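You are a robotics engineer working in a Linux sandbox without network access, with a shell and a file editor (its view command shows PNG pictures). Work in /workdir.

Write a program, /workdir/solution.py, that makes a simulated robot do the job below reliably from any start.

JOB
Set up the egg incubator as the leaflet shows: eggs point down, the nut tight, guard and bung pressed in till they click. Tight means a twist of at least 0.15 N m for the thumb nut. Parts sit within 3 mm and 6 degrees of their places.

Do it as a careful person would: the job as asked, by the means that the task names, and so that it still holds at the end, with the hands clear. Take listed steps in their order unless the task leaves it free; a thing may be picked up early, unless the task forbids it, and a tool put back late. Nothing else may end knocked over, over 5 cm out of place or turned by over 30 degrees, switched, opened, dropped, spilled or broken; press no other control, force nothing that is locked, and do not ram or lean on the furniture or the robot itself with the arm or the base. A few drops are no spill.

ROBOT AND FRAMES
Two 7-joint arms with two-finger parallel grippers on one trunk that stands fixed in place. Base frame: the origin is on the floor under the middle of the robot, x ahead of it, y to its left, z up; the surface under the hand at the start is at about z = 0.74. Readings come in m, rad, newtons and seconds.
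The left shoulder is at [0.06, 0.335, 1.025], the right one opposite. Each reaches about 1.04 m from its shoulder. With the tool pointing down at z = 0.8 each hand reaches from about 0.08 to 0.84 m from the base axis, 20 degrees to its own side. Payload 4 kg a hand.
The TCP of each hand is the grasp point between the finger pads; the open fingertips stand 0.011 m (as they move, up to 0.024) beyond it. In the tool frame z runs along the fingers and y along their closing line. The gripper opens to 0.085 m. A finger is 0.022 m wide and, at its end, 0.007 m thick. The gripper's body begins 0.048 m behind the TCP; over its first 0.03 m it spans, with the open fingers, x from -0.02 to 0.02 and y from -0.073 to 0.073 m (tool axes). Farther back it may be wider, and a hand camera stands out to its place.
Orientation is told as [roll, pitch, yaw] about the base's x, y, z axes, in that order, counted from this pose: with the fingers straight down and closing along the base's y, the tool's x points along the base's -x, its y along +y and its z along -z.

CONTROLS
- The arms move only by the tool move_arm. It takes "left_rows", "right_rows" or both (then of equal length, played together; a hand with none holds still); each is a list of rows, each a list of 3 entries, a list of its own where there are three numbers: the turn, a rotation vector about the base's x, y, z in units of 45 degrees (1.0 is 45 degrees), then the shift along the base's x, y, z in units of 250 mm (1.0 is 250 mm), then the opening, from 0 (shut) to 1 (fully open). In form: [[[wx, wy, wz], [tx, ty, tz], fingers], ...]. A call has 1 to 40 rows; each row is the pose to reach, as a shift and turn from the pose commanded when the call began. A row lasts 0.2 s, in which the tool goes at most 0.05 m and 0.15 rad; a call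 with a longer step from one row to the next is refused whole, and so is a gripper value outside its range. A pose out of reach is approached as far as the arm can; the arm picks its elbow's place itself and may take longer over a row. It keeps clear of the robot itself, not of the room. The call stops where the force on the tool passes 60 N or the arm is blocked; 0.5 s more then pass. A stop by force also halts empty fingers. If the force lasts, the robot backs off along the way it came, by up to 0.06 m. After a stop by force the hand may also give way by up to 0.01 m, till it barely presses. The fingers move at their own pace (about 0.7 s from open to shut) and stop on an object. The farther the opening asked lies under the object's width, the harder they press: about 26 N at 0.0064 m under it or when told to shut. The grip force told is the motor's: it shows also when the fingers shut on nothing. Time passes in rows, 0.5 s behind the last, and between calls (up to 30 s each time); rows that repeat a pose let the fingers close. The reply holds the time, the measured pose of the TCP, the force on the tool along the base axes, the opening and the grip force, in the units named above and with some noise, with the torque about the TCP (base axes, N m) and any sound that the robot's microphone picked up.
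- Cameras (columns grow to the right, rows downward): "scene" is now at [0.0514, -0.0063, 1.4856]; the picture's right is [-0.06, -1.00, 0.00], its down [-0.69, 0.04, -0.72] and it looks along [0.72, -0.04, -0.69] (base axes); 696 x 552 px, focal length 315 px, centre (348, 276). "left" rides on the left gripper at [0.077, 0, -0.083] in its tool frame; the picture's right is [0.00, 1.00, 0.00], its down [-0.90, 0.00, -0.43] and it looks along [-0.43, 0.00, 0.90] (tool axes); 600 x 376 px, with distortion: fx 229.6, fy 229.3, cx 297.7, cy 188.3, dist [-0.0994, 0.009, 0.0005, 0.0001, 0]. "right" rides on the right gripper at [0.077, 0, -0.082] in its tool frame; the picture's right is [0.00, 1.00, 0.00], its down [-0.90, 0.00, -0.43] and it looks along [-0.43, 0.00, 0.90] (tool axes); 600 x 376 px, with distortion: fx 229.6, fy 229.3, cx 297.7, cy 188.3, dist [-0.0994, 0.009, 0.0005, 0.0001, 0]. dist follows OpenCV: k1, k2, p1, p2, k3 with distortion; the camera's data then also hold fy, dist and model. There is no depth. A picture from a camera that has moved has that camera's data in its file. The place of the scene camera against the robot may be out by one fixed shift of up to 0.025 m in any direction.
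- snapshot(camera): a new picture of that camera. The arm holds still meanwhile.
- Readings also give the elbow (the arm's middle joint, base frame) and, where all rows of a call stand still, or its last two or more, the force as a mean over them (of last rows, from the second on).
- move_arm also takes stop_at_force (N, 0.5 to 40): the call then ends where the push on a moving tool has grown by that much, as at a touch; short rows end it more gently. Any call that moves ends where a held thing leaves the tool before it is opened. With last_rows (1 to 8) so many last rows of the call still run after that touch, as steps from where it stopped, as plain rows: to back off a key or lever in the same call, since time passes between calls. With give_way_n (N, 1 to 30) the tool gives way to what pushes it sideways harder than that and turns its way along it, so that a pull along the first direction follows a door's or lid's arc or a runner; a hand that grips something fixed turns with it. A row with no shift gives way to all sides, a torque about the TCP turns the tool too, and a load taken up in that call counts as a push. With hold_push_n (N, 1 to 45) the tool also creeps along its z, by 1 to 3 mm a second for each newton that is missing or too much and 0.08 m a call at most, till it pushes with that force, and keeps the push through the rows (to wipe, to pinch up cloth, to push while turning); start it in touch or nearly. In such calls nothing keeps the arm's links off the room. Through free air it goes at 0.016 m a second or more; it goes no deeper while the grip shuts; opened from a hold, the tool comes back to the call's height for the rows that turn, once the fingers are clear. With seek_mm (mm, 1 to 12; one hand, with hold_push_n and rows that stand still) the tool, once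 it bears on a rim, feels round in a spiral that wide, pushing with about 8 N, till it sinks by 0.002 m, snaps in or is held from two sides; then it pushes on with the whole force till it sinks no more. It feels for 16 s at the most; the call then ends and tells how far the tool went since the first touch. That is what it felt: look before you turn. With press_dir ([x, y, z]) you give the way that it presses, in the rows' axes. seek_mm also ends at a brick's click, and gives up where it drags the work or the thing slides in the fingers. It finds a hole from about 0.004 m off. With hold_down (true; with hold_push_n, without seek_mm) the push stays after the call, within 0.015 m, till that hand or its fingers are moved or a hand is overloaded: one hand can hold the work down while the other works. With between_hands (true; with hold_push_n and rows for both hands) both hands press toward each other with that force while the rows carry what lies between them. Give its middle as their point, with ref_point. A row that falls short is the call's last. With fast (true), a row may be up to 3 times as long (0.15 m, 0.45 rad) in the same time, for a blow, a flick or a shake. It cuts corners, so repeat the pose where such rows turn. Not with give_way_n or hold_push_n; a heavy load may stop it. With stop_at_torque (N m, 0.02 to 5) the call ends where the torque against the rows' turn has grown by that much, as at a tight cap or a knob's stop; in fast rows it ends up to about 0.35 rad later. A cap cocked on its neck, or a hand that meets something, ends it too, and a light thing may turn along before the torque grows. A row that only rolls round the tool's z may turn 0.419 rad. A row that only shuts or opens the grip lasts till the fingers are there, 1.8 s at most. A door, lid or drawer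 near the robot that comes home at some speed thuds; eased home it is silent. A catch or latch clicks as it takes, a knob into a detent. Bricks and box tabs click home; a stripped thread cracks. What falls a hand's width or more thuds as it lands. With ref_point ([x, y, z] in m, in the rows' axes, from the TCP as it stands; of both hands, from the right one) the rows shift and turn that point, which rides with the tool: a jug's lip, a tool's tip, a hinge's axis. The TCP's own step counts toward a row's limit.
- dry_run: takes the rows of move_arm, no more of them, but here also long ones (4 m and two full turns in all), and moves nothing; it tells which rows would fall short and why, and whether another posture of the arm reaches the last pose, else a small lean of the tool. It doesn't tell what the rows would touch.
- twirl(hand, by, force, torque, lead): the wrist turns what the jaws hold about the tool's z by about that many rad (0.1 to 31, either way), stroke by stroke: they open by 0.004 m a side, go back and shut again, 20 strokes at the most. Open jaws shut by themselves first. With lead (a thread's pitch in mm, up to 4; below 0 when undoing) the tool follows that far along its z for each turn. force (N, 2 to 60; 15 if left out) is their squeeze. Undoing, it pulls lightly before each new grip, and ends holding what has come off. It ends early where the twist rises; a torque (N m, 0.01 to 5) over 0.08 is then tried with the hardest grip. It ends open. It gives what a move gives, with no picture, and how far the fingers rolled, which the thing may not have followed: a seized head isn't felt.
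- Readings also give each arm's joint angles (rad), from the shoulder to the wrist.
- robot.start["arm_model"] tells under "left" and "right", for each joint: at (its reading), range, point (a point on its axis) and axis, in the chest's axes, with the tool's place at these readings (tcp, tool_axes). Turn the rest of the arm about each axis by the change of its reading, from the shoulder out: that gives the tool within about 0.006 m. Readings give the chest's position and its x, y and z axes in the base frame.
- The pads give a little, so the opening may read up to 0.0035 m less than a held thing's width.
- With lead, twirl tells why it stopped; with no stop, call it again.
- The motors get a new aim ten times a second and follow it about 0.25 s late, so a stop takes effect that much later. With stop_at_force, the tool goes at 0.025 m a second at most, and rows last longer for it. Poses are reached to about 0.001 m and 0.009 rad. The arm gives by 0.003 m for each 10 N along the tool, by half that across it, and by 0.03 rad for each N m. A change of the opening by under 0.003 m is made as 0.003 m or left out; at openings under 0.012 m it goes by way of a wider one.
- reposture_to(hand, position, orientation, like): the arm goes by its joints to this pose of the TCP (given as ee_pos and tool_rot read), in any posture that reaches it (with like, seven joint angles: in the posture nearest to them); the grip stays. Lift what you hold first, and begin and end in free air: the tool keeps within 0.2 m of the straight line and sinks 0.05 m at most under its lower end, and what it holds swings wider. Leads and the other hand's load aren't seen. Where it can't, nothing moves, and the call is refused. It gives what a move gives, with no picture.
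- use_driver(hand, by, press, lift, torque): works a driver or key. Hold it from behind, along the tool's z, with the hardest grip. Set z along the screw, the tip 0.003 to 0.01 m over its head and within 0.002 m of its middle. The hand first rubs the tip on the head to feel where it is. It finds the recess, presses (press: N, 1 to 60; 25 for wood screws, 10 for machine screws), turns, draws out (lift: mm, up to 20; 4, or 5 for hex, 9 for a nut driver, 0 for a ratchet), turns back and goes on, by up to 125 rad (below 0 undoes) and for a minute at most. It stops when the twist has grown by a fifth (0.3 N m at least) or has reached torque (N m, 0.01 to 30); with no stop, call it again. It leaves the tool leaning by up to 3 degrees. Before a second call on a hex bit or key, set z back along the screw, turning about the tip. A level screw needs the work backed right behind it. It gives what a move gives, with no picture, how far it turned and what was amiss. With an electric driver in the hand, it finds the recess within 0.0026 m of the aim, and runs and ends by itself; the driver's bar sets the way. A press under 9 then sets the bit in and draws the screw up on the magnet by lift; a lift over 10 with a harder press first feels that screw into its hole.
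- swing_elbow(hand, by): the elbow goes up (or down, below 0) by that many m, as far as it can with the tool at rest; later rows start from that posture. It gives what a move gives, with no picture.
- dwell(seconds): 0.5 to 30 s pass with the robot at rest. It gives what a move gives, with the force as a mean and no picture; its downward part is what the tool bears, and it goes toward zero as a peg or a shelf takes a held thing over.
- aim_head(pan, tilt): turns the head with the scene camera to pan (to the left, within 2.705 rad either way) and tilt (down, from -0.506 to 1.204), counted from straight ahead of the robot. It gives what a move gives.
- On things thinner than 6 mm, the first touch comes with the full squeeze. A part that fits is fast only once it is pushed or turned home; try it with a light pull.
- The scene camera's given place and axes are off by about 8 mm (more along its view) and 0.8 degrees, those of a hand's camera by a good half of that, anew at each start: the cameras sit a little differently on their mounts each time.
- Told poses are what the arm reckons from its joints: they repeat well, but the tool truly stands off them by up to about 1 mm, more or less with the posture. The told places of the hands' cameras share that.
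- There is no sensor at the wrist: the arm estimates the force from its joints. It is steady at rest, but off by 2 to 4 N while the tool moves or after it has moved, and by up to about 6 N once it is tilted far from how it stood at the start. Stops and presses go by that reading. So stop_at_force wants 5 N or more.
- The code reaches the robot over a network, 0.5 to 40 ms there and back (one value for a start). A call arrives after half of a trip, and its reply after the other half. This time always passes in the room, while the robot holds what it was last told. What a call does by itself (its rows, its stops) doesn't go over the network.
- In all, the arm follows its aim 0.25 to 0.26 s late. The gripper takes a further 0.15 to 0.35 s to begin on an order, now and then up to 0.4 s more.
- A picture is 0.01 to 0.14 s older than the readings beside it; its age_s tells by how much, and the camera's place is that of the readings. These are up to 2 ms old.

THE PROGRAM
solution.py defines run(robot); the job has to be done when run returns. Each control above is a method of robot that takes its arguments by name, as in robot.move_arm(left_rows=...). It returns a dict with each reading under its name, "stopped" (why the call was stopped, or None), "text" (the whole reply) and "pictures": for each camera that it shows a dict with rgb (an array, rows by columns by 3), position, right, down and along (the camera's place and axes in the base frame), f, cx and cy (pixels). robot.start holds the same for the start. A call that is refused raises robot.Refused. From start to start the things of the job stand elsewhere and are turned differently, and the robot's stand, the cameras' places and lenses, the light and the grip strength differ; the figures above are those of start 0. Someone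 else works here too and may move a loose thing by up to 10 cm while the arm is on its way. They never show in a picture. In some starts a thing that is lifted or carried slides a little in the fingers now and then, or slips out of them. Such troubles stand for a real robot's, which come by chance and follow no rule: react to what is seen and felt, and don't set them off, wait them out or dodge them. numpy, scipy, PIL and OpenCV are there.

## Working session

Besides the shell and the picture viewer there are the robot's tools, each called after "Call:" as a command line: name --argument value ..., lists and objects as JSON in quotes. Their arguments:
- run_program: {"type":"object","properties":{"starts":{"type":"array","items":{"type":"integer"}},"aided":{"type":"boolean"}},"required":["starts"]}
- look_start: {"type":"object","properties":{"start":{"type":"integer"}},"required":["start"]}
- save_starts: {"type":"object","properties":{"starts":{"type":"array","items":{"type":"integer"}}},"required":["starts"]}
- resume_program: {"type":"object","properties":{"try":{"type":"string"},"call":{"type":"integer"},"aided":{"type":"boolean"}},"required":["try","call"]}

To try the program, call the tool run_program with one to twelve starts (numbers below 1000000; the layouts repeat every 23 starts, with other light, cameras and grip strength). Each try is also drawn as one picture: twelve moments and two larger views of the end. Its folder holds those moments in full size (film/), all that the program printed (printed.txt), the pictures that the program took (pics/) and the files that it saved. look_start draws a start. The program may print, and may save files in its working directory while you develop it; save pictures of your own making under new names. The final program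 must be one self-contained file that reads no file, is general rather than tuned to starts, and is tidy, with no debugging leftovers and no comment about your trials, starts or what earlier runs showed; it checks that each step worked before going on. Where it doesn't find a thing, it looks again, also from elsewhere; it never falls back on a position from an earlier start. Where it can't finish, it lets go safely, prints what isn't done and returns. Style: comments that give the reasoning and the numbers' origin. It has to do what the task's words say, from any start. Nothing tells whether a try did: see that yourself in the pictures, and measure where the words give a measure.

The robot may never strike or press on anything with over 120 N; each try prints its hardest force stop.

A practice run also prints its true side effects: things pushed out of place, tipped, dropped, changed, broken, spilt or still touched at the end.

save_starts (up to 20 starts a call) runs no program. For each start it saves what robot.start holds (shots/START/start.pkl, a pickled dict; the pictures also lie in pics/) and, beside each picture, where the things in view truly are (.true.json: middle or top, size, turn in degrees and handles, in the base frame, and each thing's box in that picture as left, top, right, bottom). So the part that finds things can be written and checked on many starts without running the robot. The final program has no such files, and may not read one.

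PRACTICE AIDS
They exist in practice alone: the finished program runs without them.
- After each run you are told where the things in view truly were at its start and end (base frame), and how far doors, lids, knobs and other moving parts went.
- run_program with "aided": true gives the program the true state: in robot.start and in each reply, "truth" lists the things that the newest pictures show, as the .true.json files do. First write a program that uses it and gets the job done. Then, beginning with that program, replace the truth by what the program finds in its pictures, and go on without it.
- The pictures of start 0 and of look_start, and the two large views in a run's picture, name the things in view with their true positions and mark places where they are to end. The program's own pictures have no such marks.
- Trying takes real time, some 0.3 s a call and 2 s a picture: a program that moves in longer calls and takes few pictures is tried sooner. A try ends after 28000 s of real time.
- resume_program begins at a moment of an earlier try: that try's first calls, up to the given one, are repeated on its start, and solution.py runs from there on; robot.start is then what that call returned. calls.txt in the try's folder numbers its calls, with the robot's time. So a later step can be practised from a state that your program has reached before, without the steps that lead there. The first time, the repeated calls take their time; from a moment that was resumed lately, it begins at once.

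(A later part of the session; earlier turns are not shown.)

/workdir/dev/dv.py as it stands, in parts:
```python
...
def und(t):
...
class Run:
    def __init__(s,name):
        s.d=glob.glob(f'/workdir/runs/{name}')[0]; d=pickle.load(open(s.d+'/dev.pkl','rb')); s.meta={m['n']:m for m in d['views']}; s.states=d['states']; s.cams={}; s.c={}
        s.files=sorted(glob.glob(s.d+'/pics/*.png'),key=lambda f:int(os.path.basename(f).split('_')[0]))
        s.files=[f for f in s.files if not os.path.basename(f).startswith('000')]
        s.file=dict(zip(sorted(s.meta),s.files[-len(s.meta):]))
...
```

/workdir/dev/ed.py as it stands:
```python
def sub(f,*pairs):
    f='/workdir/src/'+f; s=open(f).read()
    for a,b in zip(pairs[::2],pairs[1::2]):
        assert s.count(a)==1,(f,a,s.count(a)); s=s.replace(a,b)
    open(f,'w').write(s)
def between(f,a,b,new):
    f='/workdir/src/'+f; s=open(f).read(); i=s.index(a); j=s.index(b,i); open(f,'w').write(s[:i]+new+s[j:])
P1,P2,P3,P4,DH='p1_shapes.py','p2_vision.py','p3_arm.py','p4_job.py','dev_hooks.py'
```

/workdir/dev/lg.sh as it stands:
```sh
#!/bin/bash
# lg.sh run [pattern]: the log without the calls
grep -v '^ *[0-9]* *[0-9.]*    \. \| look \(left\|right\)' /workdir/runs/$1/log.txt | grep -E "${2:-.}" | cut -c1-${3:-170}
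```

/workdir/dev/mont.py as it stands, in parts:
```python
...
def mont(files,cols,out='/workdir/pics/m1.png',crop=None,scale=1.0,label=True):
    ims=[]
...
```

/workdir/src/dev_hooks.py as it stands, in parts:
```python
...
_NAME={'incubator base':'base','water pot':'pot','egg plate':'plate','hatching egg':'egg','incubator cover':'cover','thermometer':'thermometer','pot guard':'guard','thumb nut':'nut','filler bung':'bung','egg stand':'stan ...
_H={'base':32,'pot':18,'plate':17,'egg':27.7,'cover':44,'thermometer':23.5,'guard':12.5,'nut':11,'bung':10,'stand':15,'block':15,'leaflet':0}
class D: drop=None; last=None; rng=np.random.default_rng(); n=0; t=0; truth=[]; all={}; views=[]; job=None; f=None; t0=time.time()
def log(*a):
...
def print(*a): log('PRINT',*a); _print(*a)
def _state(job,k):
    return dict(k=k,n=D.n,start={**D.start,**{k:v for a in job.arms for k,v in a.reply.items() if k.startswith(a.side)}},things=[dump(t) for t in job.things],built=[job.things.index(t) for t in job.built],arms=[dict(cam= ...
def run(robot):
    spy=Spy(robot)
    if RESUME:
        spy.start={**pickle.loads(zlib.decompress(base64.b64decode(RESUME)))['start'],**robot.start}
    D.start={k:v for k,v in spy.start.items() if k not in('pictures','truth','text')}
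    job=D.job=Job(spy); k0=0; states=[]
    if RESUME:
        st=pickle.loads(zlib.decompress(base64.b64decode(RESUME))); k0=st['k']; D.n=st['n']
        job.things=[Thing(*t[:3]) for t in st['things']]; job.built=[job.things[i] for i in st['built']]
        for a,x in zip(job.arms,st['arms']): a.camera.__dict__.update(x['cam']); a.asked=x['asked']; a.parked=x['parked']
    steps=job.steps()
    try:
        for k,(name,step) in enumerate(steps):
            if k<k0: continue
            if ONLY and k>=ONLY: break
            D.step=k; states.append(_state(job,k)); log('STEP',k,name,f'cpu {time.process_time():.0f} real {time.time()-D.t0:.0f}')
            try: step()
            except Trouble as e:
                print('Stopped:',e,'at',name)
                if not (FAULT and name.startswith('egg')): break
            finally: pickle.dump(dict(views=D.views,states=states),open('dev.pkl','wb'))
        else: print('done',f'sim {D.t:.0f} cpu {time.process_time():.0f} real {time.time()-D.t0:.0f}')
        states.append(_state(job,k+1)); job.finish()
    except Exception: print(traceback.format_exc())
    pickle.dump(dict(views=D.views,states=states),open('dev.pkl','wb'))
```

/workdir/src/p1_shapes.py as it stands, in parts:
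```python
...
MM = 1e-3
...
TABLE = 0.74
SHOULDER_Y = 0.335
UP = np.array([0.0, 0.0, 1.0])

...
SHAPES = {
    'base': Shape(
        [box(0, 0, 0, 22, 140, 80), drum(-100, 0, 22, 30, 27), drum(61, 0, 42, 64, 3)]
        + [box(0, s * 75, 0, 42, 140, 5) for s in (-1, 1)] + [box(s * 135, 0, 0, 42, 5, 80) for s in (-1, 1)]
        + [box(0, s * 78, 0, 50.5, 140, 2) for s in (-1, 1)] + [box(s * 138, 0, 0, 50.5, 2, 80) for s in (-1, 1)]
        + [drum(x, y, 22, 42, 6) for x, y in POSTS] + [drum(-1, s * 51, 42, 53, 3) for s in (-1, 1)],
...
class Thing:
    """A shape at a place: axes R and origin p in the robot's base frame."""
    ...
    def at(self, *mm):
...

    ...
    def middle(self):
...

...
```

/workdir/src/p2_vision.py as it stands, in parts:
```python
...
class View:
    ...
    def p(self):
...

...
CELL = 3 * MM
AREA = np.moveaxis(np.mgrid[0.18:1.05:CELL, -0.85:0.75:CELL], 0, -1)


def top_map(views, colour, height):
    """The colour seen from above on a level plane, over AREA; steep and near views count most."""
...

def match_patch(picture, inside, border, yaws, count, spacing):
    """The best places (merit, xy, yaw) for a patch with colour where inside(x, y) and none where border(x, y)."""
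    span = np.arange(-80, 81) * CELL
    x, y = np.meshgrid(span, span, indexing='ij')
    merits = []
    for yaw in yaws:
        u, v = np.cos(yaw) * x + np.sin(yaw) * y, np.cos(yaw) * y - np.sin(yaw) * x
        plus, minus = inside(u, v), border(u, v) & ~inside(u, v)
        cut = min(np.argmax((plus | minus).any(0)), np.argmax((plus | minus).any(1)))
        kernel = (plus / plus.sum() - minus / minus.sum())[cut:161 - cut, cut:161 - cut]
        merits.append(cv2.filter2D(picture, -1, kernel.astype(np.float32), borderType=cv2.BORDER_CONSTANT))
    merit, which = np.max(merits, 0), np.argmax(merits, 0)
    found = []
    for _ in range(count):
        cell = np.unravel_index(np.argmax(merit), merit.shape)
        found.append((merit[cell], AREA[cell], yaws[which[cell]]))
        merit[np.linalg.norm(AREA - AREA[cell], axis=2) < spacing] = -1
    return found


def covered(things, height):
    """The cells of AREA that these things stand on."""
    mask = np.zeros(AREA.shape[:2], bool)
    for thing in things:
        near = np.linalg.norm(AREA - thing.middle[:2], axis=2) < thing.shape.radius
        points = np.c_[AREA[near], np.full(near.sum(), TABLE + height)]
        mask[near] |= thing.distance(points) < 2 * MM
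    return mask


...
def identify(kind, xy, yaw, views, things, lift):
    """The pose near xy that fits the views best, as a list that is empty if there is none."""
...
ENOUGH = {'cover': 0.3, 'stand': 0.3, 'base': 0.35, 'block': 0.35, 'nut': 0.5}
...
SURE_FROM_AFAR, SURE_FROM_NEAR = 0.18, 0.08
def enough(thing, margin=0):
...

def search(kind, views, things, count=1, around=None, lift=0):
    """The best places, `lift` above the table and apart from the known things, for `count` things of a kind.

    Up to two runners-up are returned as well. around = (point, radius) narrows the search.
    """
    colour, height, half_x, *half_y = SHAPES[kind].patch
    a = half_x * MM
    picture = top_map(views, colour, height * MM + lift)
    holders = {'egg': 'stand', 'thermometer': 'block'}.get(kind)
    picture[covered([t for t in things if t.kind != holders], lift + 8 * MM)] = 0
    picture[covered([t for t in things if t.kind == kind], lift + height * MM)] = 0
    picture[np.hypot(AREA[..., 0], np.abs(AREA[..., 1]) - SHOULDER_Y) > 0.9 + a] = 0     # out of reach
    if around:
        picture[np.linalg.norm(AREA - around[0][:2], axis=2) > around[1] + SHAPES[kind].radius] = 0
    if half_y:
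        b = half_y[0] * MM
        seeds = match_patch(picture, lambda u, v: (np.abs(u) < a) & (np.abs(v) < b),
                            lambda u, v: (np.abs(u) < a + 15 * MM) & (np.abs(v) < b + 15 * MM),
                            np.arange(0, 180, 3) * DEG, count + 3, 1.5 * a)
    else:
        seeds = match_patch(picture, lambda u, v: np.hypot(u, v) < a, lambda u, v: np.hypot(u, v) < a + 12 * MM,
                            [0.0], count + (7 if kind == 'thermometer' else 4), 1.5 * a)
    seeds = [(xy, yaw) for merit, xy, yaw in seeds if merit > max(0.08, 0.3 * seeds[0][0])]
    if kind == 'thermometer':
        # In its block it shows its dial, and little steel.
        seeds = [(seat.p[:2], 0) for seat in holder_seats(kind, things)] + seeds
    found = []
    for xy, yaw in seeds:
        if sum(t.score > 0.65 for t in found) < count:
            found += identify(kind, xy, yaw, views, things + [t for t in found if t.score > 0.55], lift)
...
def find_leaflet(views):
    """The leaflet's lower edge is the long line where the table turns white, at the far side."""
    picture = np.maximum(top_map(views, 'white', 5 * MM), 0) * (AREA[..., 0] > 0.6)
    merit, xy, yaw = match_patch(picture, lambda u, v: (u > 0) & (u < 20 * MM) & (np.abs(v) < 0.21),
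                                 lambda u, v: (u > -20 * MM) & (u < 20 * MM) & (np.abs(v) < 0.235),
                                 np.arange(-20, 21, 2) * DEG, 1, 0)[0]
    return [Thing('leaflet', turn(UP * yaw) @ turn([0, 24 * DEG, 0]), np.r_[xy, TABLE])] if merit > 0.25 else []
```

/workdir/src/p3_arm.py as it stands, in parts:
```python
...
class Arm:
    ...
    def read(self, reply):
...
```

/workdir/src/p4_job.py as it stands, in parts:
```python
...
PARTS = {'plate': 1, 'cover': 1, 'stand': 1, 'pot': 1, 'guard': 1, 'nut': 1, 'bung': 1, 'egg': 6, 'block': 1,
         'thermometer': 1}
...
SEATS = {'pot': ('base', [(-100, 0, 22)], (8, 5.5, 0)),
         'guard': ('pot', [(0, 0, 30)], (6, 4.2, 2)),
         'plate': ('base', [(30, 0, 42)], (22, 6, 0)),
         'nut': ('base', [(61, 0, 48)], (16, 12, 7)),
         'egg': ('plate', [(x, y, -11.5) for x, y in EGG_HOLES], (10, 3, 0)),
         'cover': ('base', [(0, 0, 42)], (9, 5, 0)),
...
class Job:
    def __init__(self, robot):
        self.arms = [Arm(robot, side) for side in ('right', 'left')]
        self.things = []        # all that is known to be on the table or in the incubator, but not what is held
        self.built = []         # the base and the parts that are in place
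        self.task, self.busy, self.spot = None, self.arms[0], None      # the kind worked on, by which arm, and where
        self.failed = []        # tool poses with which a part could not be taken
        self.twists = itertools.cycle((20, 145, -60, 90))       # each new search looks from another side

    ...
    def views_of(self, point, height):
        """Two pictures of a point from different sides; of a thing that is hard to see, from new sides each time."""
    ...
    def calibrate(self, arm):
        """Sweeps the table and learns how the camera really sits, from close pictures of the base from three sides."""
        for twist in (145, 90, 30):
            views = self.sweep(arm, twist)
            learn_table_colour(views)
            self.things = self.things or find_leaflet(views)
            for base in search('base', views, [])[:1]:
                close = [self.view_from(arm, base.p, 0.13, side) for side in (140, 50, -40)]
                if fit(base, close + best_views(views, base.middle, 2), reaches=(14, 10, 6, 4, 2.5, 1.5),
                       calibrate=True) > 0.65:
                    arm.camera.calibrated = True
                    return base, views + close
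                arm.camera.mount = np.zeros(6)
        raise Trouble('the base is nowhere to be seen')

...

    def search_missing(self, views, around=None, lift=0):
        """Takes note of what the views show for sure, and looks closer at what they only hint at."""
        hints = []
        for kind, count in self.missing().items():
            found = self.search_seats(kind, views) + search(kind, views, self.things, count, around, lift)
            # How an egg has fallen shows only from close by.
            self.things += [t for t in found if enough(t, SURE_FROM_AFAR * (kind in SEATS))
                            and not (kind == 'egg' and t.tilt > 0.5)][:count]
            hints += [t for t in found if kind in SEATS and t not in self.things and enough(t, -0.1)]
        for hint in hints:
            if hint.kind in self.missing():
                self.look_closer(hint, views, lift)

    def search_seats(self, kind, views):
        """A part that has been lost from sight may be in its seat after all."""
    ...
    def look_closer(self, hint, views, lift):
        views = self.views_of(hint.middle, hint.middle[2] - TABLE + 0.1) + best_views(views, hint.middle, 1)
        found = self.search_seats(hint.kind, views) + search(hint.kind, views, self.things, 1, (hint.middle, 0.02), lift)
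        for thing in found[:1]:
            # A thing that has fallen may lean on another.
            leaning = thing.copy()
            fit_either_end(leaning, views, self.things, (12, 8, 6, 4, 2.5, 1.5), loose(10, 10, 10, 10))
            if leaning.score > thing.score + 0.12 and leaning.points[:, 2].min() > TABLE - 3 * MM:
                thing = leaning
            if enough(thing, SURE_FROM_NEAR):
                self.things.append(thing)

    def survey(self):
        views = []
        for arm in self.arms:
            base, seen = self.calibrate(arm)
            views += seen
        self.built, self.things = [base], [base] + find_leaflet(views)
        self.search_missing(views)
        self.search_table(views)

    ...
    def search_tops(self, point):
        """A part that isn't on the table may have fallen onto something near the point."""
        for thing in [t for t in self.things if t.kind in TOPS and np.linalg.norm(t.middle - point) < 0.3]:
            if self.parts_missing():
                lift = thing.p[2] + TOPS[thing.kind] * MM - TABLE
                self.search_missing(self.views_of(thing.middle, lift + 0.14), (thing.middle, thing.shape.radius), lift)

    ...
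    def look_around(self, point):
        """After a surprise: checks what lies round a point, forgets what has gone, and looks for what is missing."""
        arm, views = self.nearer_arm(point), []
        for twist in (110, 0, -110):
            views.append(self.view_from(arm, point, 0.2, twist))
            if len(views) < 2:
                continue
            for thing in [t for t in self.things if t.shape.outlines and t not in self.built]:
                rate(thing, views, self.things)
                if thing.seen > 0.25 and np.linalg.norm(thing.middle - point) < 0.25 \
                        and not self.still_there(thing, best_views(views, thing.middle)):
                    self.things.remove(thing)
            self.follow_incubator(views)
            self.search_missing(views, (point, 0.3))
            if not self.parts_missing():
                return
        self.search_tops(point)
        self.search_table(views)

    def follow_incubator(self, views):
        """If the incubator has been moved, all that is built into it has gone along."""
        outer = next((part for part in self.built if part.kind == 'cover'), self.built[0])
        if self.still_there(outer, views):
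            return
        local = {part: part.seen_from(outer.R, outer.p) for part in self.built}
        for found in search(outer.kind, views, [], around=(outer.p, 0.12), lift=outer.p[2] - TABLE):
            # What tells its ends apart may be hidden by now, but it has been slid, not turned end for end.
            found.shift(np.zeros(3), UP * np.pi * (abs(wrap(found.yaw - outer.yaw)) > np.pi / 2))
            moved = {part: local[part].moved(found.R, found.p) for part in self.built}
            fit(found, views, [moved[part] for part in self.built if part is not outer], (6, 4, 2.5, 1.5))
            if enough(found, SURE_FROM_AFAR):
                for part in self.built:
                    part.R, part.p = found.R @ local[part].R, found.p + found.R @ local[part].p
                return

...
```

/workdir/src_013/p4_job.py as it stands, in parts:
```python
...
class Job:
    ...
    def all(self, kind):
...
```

View /workdir/pics/m1.png

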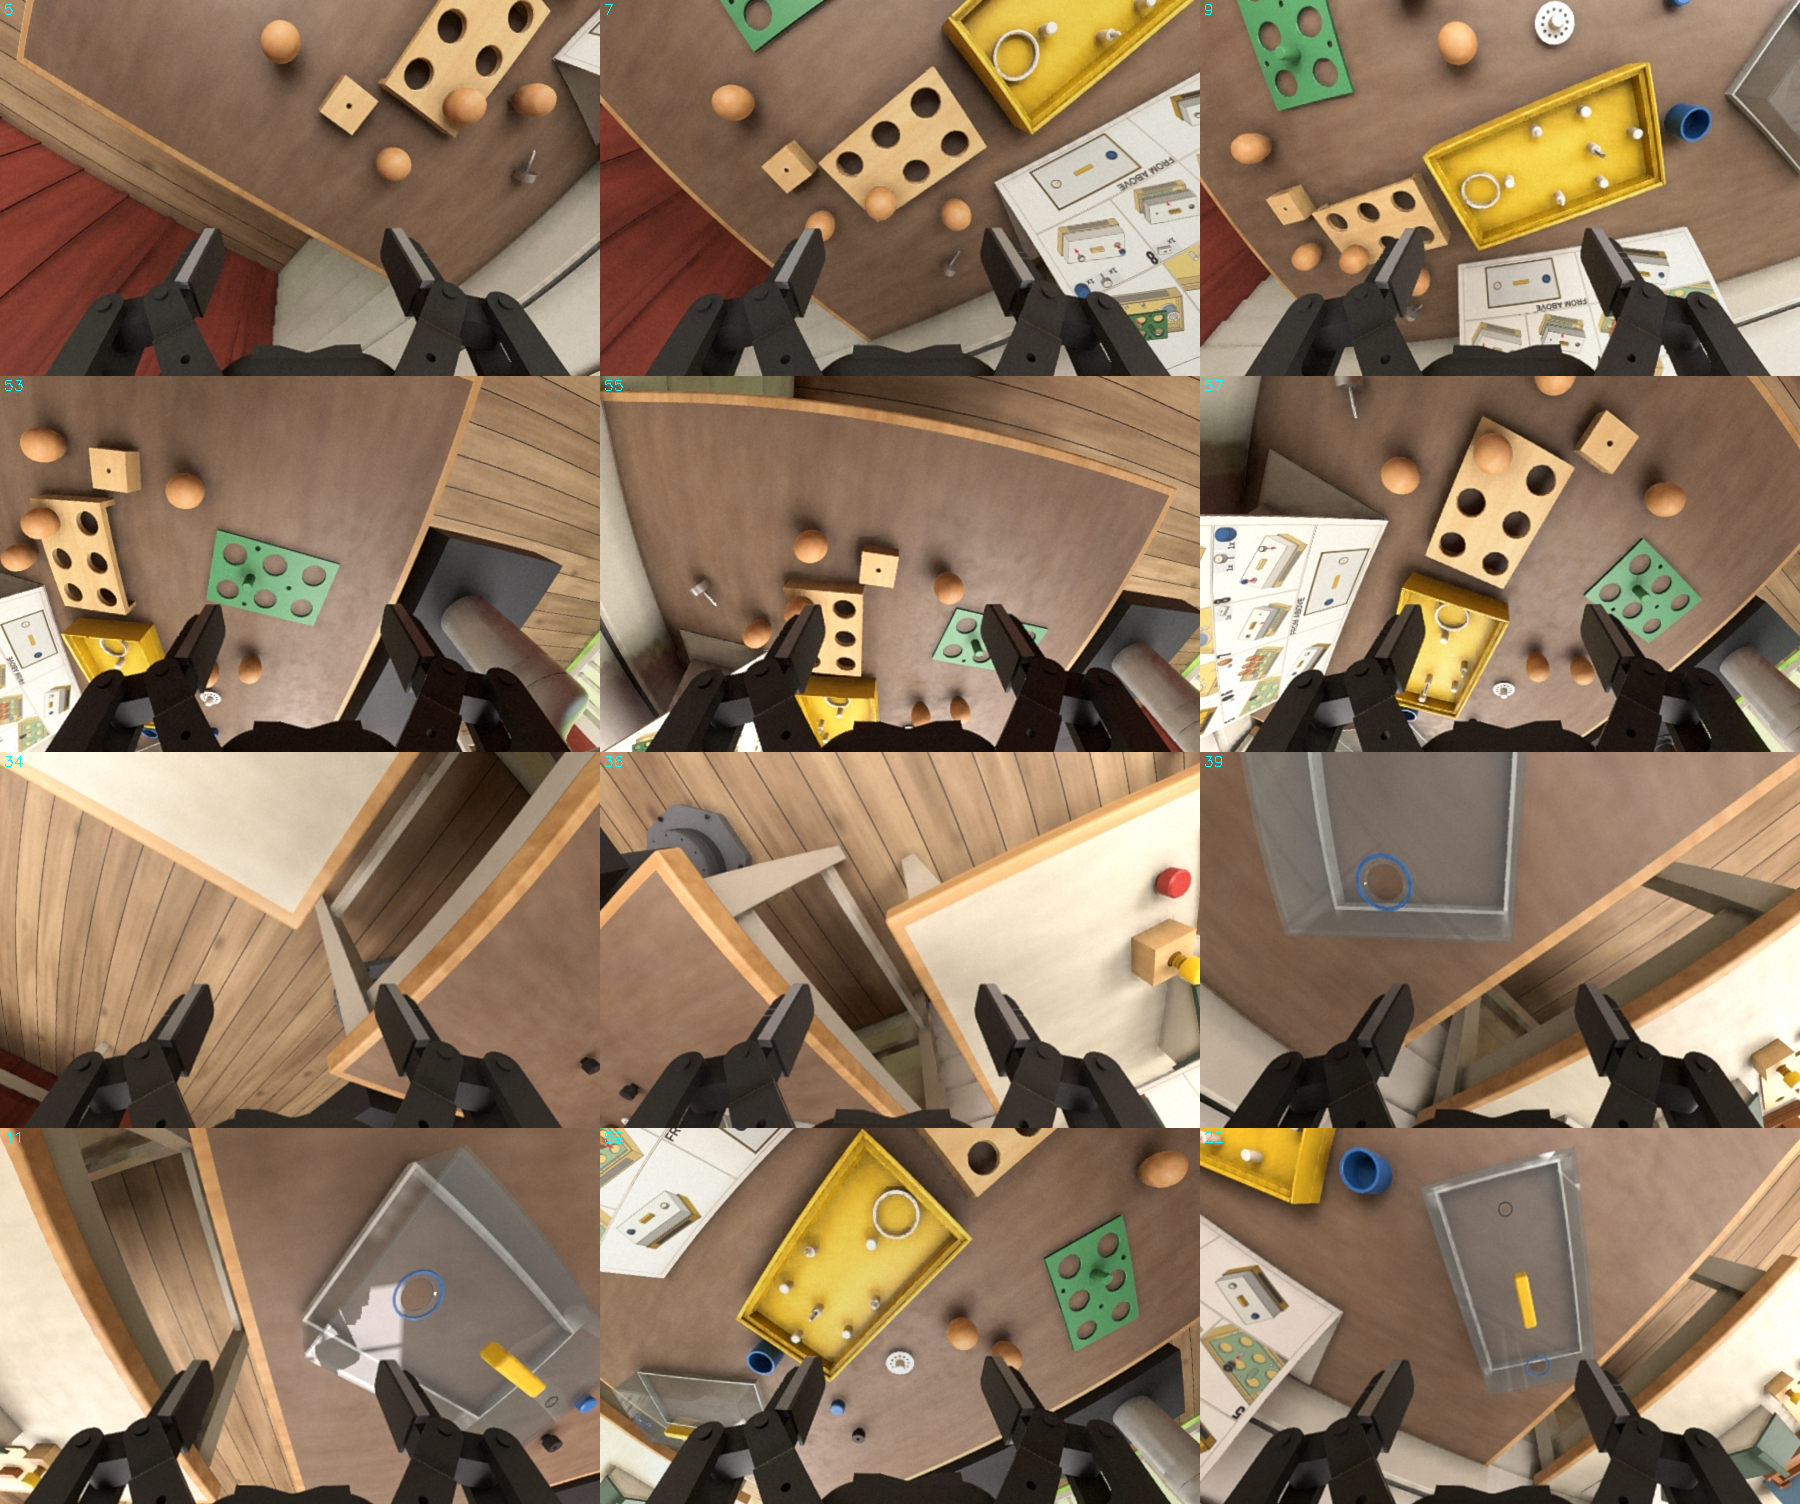

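```bash
cd /workdir && cat > dev/t38.py <<'E'
exec(open('dev/dv.py').read().split("if __name__")[0])
r=Run(sys.argv[1]); views=[r(n) for n in sorted(r.meta) if n<=32]
things=[und(t) for t in r.states[1]['things'] if t[0]!='thermometer']
ims=[]
for c,h in (('metal',0.018),('table',0)):
    m=top_map(views,c,h); ims.append(cv2.cvtColor((np.clip(m,0,1)*255).astype(np.uint8),cv2.COLOR_GRAY2BGR))
m=top_map(views,'metal',0.018); m[covered([t for t in things if t.kind!='block'],8*MM)]=0;m[np.hypot(AREA[..., 0], np.abs(AREA[..., 1]) - SHOULDER_Y) > 0.912] = 0 
ims.append(cv2.cvtColor((np.clip(m,0,1)*255).astype(np.uint8),cv2.COLOR_GRAY2BGR))
a=12*MM
print(match_patch(m, lambda u, v: np.hypot(u, v) < a, lambda u, v: np.hypot(u, v) < a + 12 * MM,[0.0], 12, 1.5 * a))
cv2.imwrite('pics/m1.png',cv2.resize(np.vstack(ims),None,fx=1.6,fy=1.6))
for t in identify('thermometer',np.array([0.925,-0.371]),0,views,things,0): print(t.score,t.middle,t.tilt)
E
python3 dev/t38.py 017_start38
```

```text
[(np.float32(0.62646055), array([0.846, 0.44 ]), 0.0), (np.float32(0.6166263), array([ 0.327, -0.382]), 0.0), (np.float32(0.61292386), array([0.87 , 0.572]), 0.0), (np.float32(0.5894971), array([0.186, 0.428]), 0.0), (np.float32(0.5661663), array([ 0.729, -0.76 ]), 0.0), (np.float32(0.5560115), array([0.381, 0.74 ]), 0.0), (np.float32(0.5425348), array([ 0.339, -0.271]), 0.0), (np.float32(0.5319172), array([0.498, 0.719]), 0.0), (np.float32(0.51022977), array([ 0.729, -0.676]), 0.0), (np.float32(0.50100666), array([ 0.813, -0.673]), 0.0), (np.float32(0.4955239), array([0.219, 0.008]), 0.0), (np.float32(0.48731616), array([0.186, 0.386]), 0.0)]
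0.6762800847381981 [ 0.93378173 -0.38645766  0.755     ] 1.5707963267948963
```

View /workdir/pics/m1.png

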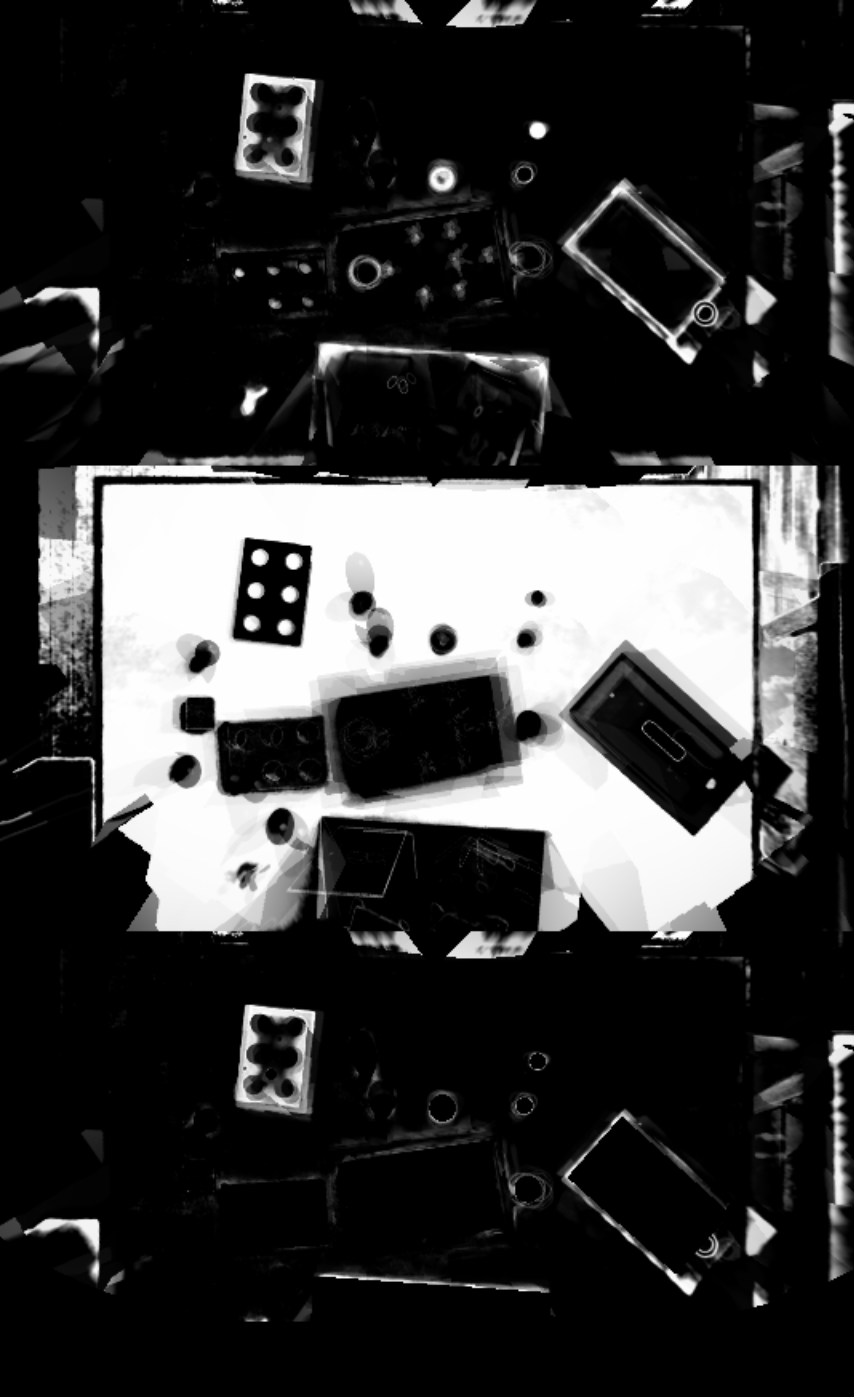

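```bash
cd /workdir && nproc && grep -n "'table'" src/p*.py; cat > dev/tabm.py <<'E'
exec(open('dev/dv.py').read().split("if __name__")[0])
from multiprocessing import Pool
def one(name):
    r=Run(name); n1=r.states[1]['n'] if len(r.states)>1 else 32
    views=[r(n) for n in sorted(r.meta)][:15]
    m=top_map(views,'table',0)
    im=cv2.cvtColor((np.clip(m,0,1)*255).astype(np.uint8),cv2.COLOR_GRAY2BGR)
    cv2.putText(im,name,(3,280),0,0.5,(0,255,255),1)
    return cv2.resize(im,None,fx=0.8,fy=0.8,interpolation=cv2.INTER_AREA)
names=sorted(os.path.basename(p) for p in glob.glob('runs/01[3-7]_*') if os.path.exists(p+'/dev.pkl'))
seen={}
for n in names: seen[int(n.split('start')[1])]=n
with Pool(4) as p: ims=p.map(one,list(seen.values()))
mont(ims,4)
E
python3 dev/tabm.py
```

```text
2
src/p2_vision.py:100:                'table': lambda: ramp(np.hypot(a, b - 0.02), 0.15, 0.1) * ramp(np.abs(light), 0.6, 0.45),
```

View /workdir/pics/m1.png

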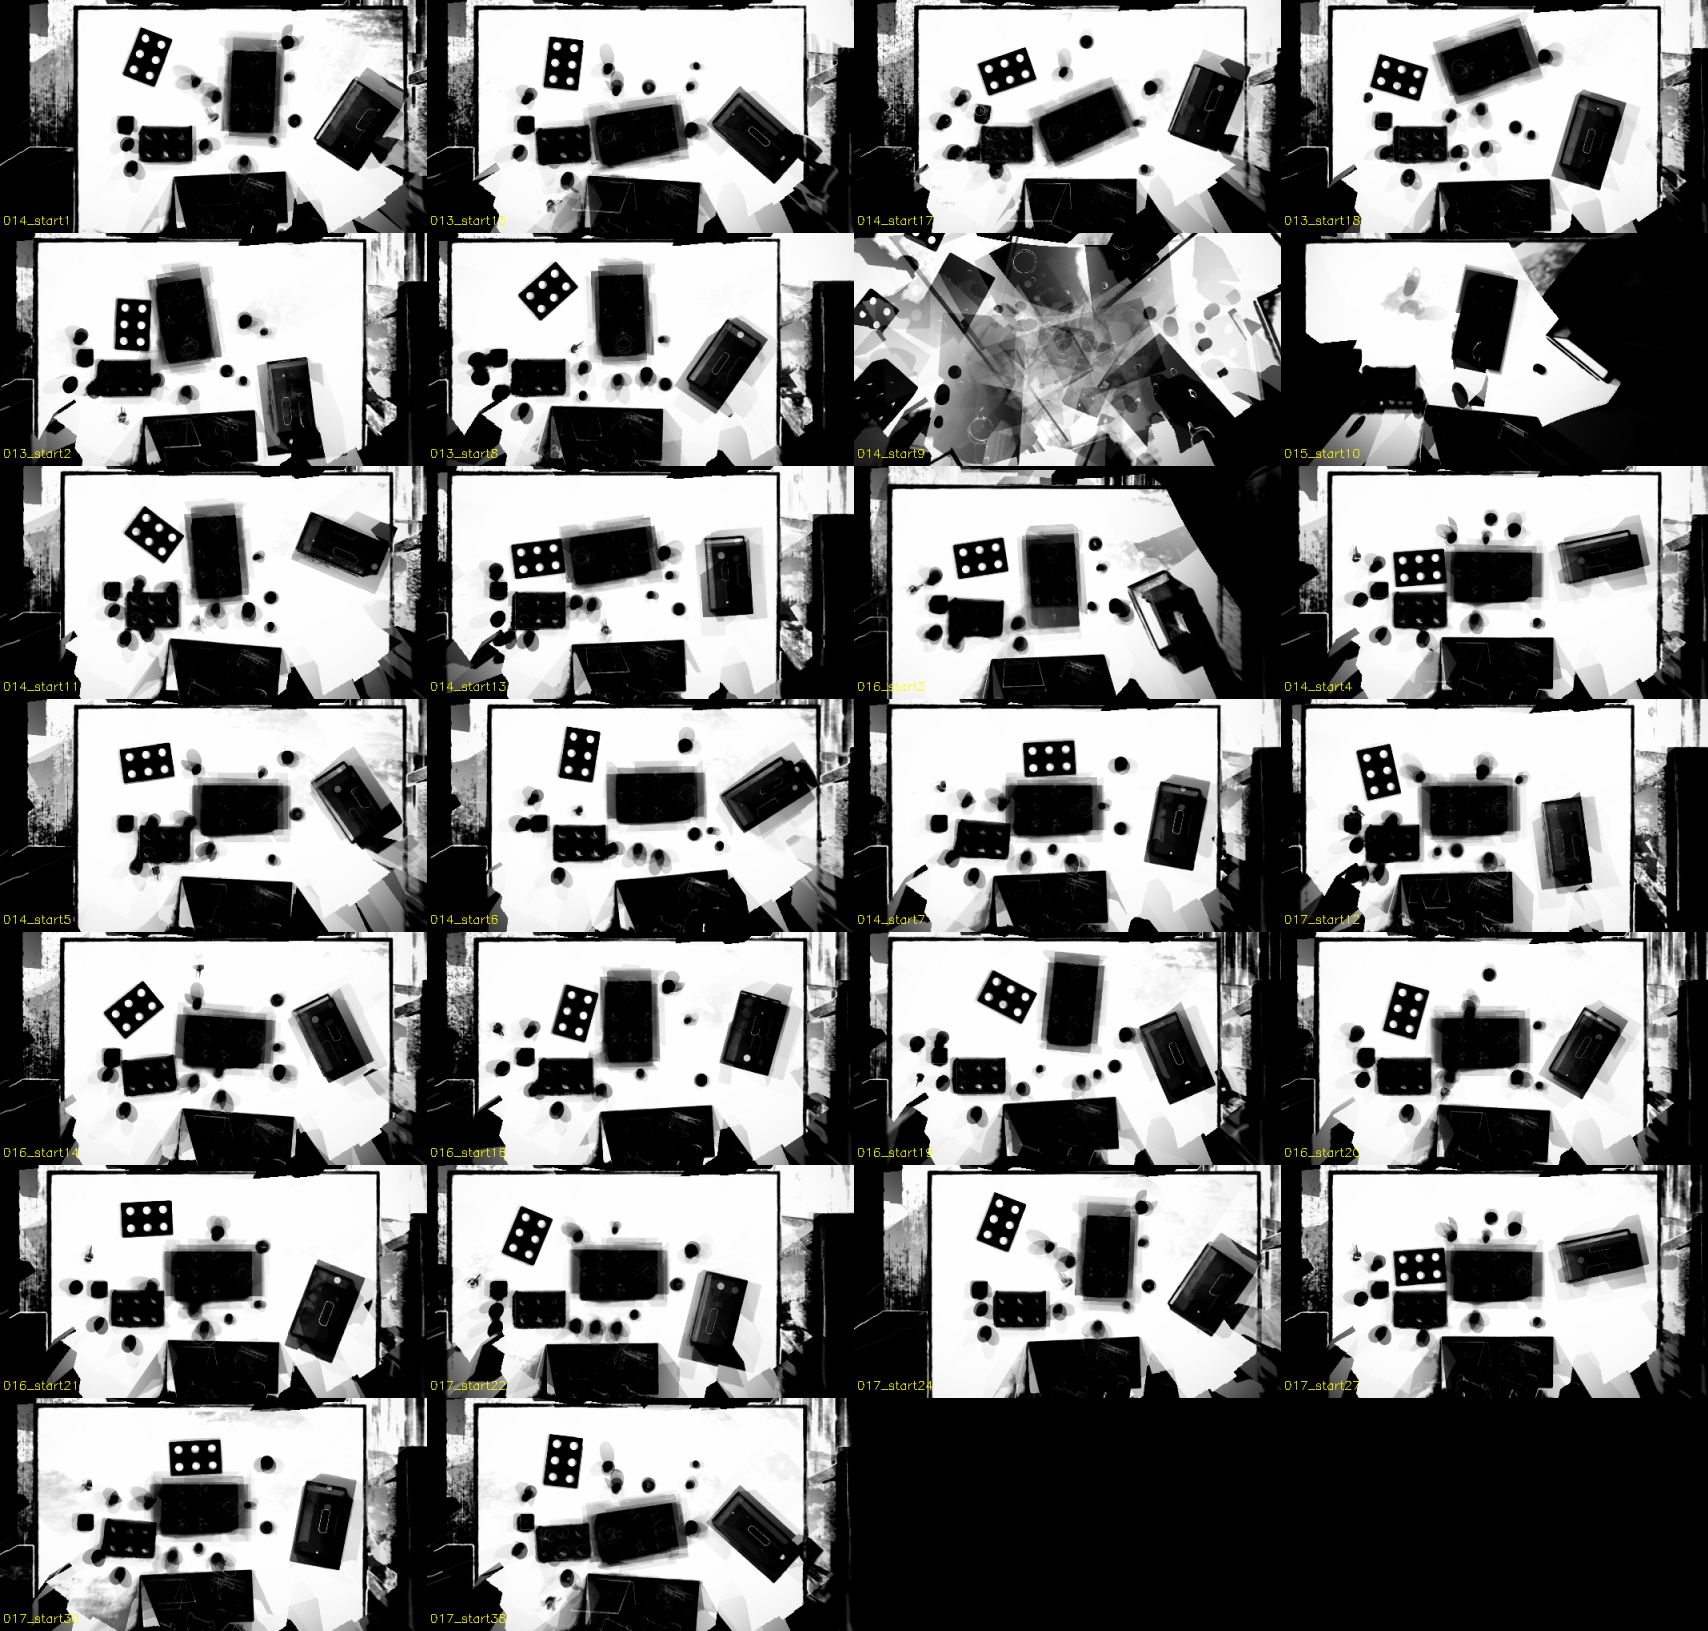

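```bash
cd /workdir && cp -r src src_017 && dev/lg.sh 016_start3 | head -8; python3 - <<'E'
exec(open('dev/ed.py').read())
sub(P2,
'''def match_patch(picture, inside, border, yaws, count, spacing):
    """The best places (merit, xy, yaw) for a patch with colour where inside(x, y) and none where border(x, y)."""''',
'''def around(point, radius):
    return np.linalg.norm(AREA - point[:2], axis=2) < radius


def find_table(views):
    """The cells of AREA that are on the table: on three sides its colour ends at a rim, all along a straight line."""
    plain, (x, y) = top_map(views, 'table', 0) > 0.5, (AREA[:, 0, 0], AREA[0, :, 1])
    ends = y[(plain[(x > 0.25) & (x < 0.8)].mean(0) < 0.1) & (np.abs(y) > 0.4)]
    front = x[(plain[:, np.abs(y) < 0.45].mean(1) < 0.1) & (x < 0.3)].max(initial=x[0])
    right, left = ends[ends < 0].max(initial=y[0]), ends[ends > 0].min(initial=y[-1])
    return (x > front + 10 * MM)[:, None] & (y > right + 10 * MM) & (y < left - 10 * MM)


def match_patch(picture, area, inside, border, yaws, count, spacing):
    """The best places (merit, xy, yaw) in an area for a patch with colour at inside(x, y), none at border(x, y)."""''',
'''    merit, which = np.max(merits, 0), np.argmax(merits, 0)
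''','''    merit, which = np.where(area, np.max(merits, 0), -1), np.argmax(merits, 0)
''',
'''        merit[np.linalg.norm(AREA - AREA[cell], axis=2) < spacing] = -1''','''        merit[around(AREA[cell], spacing)] = -1''',
'''        near = np.linalg.norm(AREA - thing.middle[:2], axis=2) < thing.shape.radius
''','''        near = around(thing.middle, thing.shape.radius)
''',
'''def search(kind, views, things, count=1, around=None, lift=0):
    """The best places, `lift` above the table and apart from the known things, for `count` things of a kind.

    Up to two runners-up are returned as well. around = (point, radius) narrows the search.
    """''','''def search(kind, views, things, area, count=1, lift=0):
    """The best places in an area, `lift` above the table and apart from the known things, for `count` things of a
    kind. Up to two runners-up are returned as well."""''',
'''holders], lift + 8 * MM)] = 0''','''holders], lift + 5 * MM)] = 0''',
'''    picture[np.hypot(AREA[..., 0], np.abs(AREA[..., 1]) - SHOULDER_Y) > 0.9 + a] = 0     # out of reach
    if around:
        picture[np.linalg.norm(AREA - around[0][:2], axis=2) > around[1] + SHAPES[kind].radius] = 0
''','',
'''match_patch(picture, lambda u, v: (np.abs(u) < a) & (np.abs(v) < b),''','''match_patch(picture, area, lambda u, v: (np.abs(u) < a) & (np.abs(v) < b),''',
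'''        seeds = match_patch(picture, lambda u, v: np.hypot(u, v) < a, lambda u, v: np.hypot(u, v) < a + 12 * MM,
                            [0.0], count + (7 if kind == 'thermometer' else 4), 1.5 * a)''',
'''        seeds = match_patch(picture, area, lambda u, v: np.hypot(u, v) < a, lambda u, v: np.hypot(u, v) < a + 12 * MM,
                            [0.0], count + (7 if kind == 'thermometer' else 4), 1.5 * a)''',
'''    picture = np.maximum(top_map(views, 'white', 5 * MM), 0) * (AREA[..., 0] > 0.6)
    merit, xy, yaw = match_patch(picture, lambda u, v: (u > 0) & (u < 20 * MM) & (np.abs(v) < 0.21),''',
'''    merit, xy, yaw = match_patch(top_map(views, 'white', 5 * MM), AREA[..., 0] > 0.6,
                                 lambda u, v: (u > 0) & (u < 20 * MM) & (np.abs(v) < 0.21),''',
'''AREA = np.moveaxis(np.mgrid[0.18:1.05:CELL, -0.85:0.75:CELL], 0, -1)
''','''AREA = np.moveaxis(np.mgrid[0.18:1.05:CELL, -0.85:0.75:CELL], 0, -1)
REACH = np.hypot(AREA[..., 0], np.abs(AREA[..., 1]) - 0.335) < 0.98        # of a leaning tool, from either shoulder
''')
sub(P1,'SHOULDER_Y = 0.335\n','')
sub(P4,
'''        self.task, self.busy''','''        self.area = REACH       # where things are looked for
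        self.task, self.busy''',
"search('base', views, [])[:1]","search('base', views, [], self.area)[:1]",
"def search_missing(self, views, around=None, lift=0):","def search_missing(self, views, area=True, lift=0):",
"search(kind, views, self.things, count, around, lift)","search(kind, views, self.things, self.area & area, count, lift)",
'''        found = self.search_seats(hint.kind, views) + search(hint.kind, views, self.things, 1, (hint.middle, 0.02), lift)
''','''        area = self.area & around(hint.middle, hint.shape.radius + 0.02)
        found = self.search_seats(hint.kind, views) + search(hint.kind, views, self.things, area, 1, lift)
''',
'''        self.built, self.things = [base], [base] + find_leaflet(views)
''','''        self.built, self.things, self.area = [base], [base] + find_leaflet(views), REACH & find_table(views)
''',
'''                self.search_missing(self.views_of(thing.middle, lift + 0.14), (thing.middle, thing.shape.radius), lift)''',
'''                views = self.views_of(thing.middle, lift + 0.14)
                self.search_missing(views, around(thing.middle, thing.shape.radius), lift)''',
"self.search_missing(views, (point, 0.3))","self.search_missing(views, around(point, 0.33))",
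"search(outer.kind, views, [], around=(outer.p, 0.12), lift=outer.p[2] - TABLE)","search(outer.kind, views, [], around(outer.p, 0.13), lift=outer.p[2] - TABLE)")
sub(DH,"return dict(k=k,n=D.n,","return dict(k=k,n=D.n,area=np.packbits(job.area),",
"job.things=[Thing(*t[:3]) for t in st['things']];","job.area=np.unpackbits(st['area'])[:REACH.size].reshape(REACH.shape)>0 if 'area' in st else REACH; job.things=[Thing(*t[:3]) for t in st['things']];")
E
grep -n "SHOULDER_Y" src/*.py
cat > dev/surv.py <<'E'
exec(open('dev/dv.py').read().split("if __name__")[0])
from multiprocessing import Pool
cv2.setNumThreads(1)
def one(name):
    r=Run(name)
    L=open(r.d+'/log.txt').read().split('\n'); n1=[int(l.split()[0]) for l in L if 'calib left' in l]
    if not n1: return name+' -'
    views=[r(n) for n in sorted(r.meta) if n<=n1[0]]
    T={}
    for v in views:
        for x in v.truth: T[tuple(x['centre'])]=x
    T=list(T.values())
    tab=find_table(views); i,j=np.nonzero(tab); area=REACH&tab
    out=f'{name} x{AREA[i.min(),0,0]:.2f} y{AREA[0,j.min(),1]:.2f}..{AREA[0,j.max(),1]:.2f} '
    things=[und(r.states[1]['things'][0])]+find_leaflet(views); t0=time.process_time()
    for kind,count in PARTS.items():
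        f=search(kind,views,things,area,count); ok=[t for t in f if enough(t,SURE_FROM_AFAR*(kind in SEATS))][:count]; things+=ok
        def good(t):
            c=[np.linalg.norm(x['centre']-t.at(0,0,_H[kind])) for x in T if _NAME.get(x['name'])==kind]
            return bool(c) and min(c)<0.008
        g=[t.score for t in f if good(t)]; b=[t.score for t in f if not good(t)]
        if len(ok)<count or not all(map(good,ok)) or kind=='thermometer' or (b and max(b)>ENOUGH.get(kind,.42)): out+=f'| {kind} {np.round(g,2)} bad {np.round(b,2)} '+('!!' if not all(map(good,ok)) else '')
    return out+f' {time.process_time()-t0:.0f}s'
names=sorted(os.path.basename(p) for g in sys.argv[1:] for p in glob.glob('runs/'+g) if os.path.exists(p+'/dev.pkl'))
names=[n for n in names if n not in('014_start9','015_start10')]
with Pool(2) as p:
    for o in p.imap(one,names): print(o,flush=True)
E
time python3 dev/surv.py '01[3-7]_*'
```

```text
   0    0.0 STEP 0 finding the parts cpu 0 real 0
  34   52.8 calib right base:0.90(609.7,-100.1,740.0) t0.0 err(0.7,-0.1,0.0) T0 dy0.3 (3.7,-2.2,-6.3,-4.6,-4.7,6.2)
  63   96.0 calib left base:0.91(609.1,-99.8,740.0) t0.0 err(0.1,0.2,0.0) T0 dy0.3 (-3.8,0.3,8.7,7.5,1.1,-4.2)
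  63   96.0    thing base:0.91(609.1,-99.8,740.0) t0.0 err(0.1,0.2,0.0) T0 dy0.3
  63   96.0    thing leaflet:0.00(891.0,-127.0,740.0) t24.0 err(-96.0,-7.0,-133.0) T0
  63   96.0    thing plate:0.78(524.8,-374.7,740.0) t0.0 err(-0.2,0.3,0.0) T0 dy-0.2
  63   96.0    thing cover:0.83(722.4,295.0,740.0) t0.0 err(0.4,0.0,0.0) T0 dy-0.6
  63   96.0    thing stand:0.68(736.6,-385.2,740.0) t0.0 err(-0.4,-0.2,0.0) T0 dy179.5
013_start1 x0.22 y-0.55..0.65 | bung [0.58] bad [] | thermometer [0.64] bad [0.27 0.2 ]  16s
013_start15 x0.22 y-0.65..0.55 | thermometer [0.73] bad [0.22]  12s
013_start17 x0.22 y-0.60..0.60 | thermometer [0.66] bad []  11s
013_start18 x0.22 y-0.65..0.55 | thermometer [0.74] bad [0.19]  11s
013_start2 x0.22 y-0.70..0.50 | thermometer [0.76] bad [0.2]  11s
013_start8 x0.22 y-0.75..0.45 | thermometer [0.77] bad [0.31]  11s
013_start9 x0.27 y-0.70..0.50 | thermometer [0.76] bad [0.12]  11s
014_start1 x0.22 y-0.55..0.65 | thermometer [0.64] bad [0.3 0.2]  14s
014_start10 x0.22 y-0.75..0.45 | thermometer [0.67] bad [0.21 0.  ]  12s
014_start11 x0.22 y-0.60..0.60 | thermometer [0.63] bad [0.47 0.34]  12s
014_start13 x0.22 y-0.75..0.45 | thermometer [0.77] bad [0.16 0.  ]  11s
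014_start17 x0.22 y-0.60..0.61 | thermometer [0.67] bad []  10s
014_start3 x0.27 y-0.70..0.50 | thermometer [0.79] bad [0.13]  10s
014_start4 x0.22 y-0.65..0.55 | thermometer [0.74] bad [0.23]  12s
014_start5 x0.22 y-0.55..0.65 | thermometer [0.75] bad [0.49 0.31]  12s
014_start6 x0.22 y-0.60..0.60 | thermometer [0.71] bad [0.17]  12s
014_start7 x0.22 y-0.70..0.50 | thermometer [0.66] bad [0.15 0.  ]  13s
016_start12 x0.22 y-0.75..0.45 | thermometer [0.72] bad [0.2]  13s
016_start14 x0.22 y-0.60..0.60 | thermometer [0.76] bad [0.28]  13s
016_start16 x0.22 y-0.65..0.55 | thermometer [0.65] bad [0.18]  11s
016_start19 x0.22 y-0.70..0.50 | plate [0.53] bad [] | thermometer [0.55] bad [0.71 0.49] !! 12s
016_start20 x0.21 y-0.70..0.50 | thermometer [0.77] bad [0.16]  12s
016_start21 x0.22 y-0.65..0.55 | thermometer [0.84] bad [0.18]  14s
016_start22 x0.22 y-0.75..0.45 | thermometer [0.73] bad [0.15]  13s
016_start3 x0.27 y-0.70..0.50 | bung [0.58] bad [] | thermometer [0.77] bad [0.27]  15s
017_start12 x0.22 y-0.75..0.45 | thermometer [0.73] bad [0.21]  12s
017_start22 x0.22 y-0.75..0.45 | thermometer [0.73] bad [0.16]  14s
017_start24 x0.22 y-0.55..0.65 | thermometer [0.67] bad [0.17]  14s
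017_start27 x0.22 y-0.65..0.55 | thermometer [0.68] bad [0.25]  14s
017_start30 x0.22 y-0.70..0.50 | thermometer [0.76] bad [0.17]  14s
017_start38 x0.20 y-0.65..0.55 | thermometer [0.65] bad [0.21 0.  ]  13s
real	3m32.465s
user	6m47.816s
sys	0m3.521s
```

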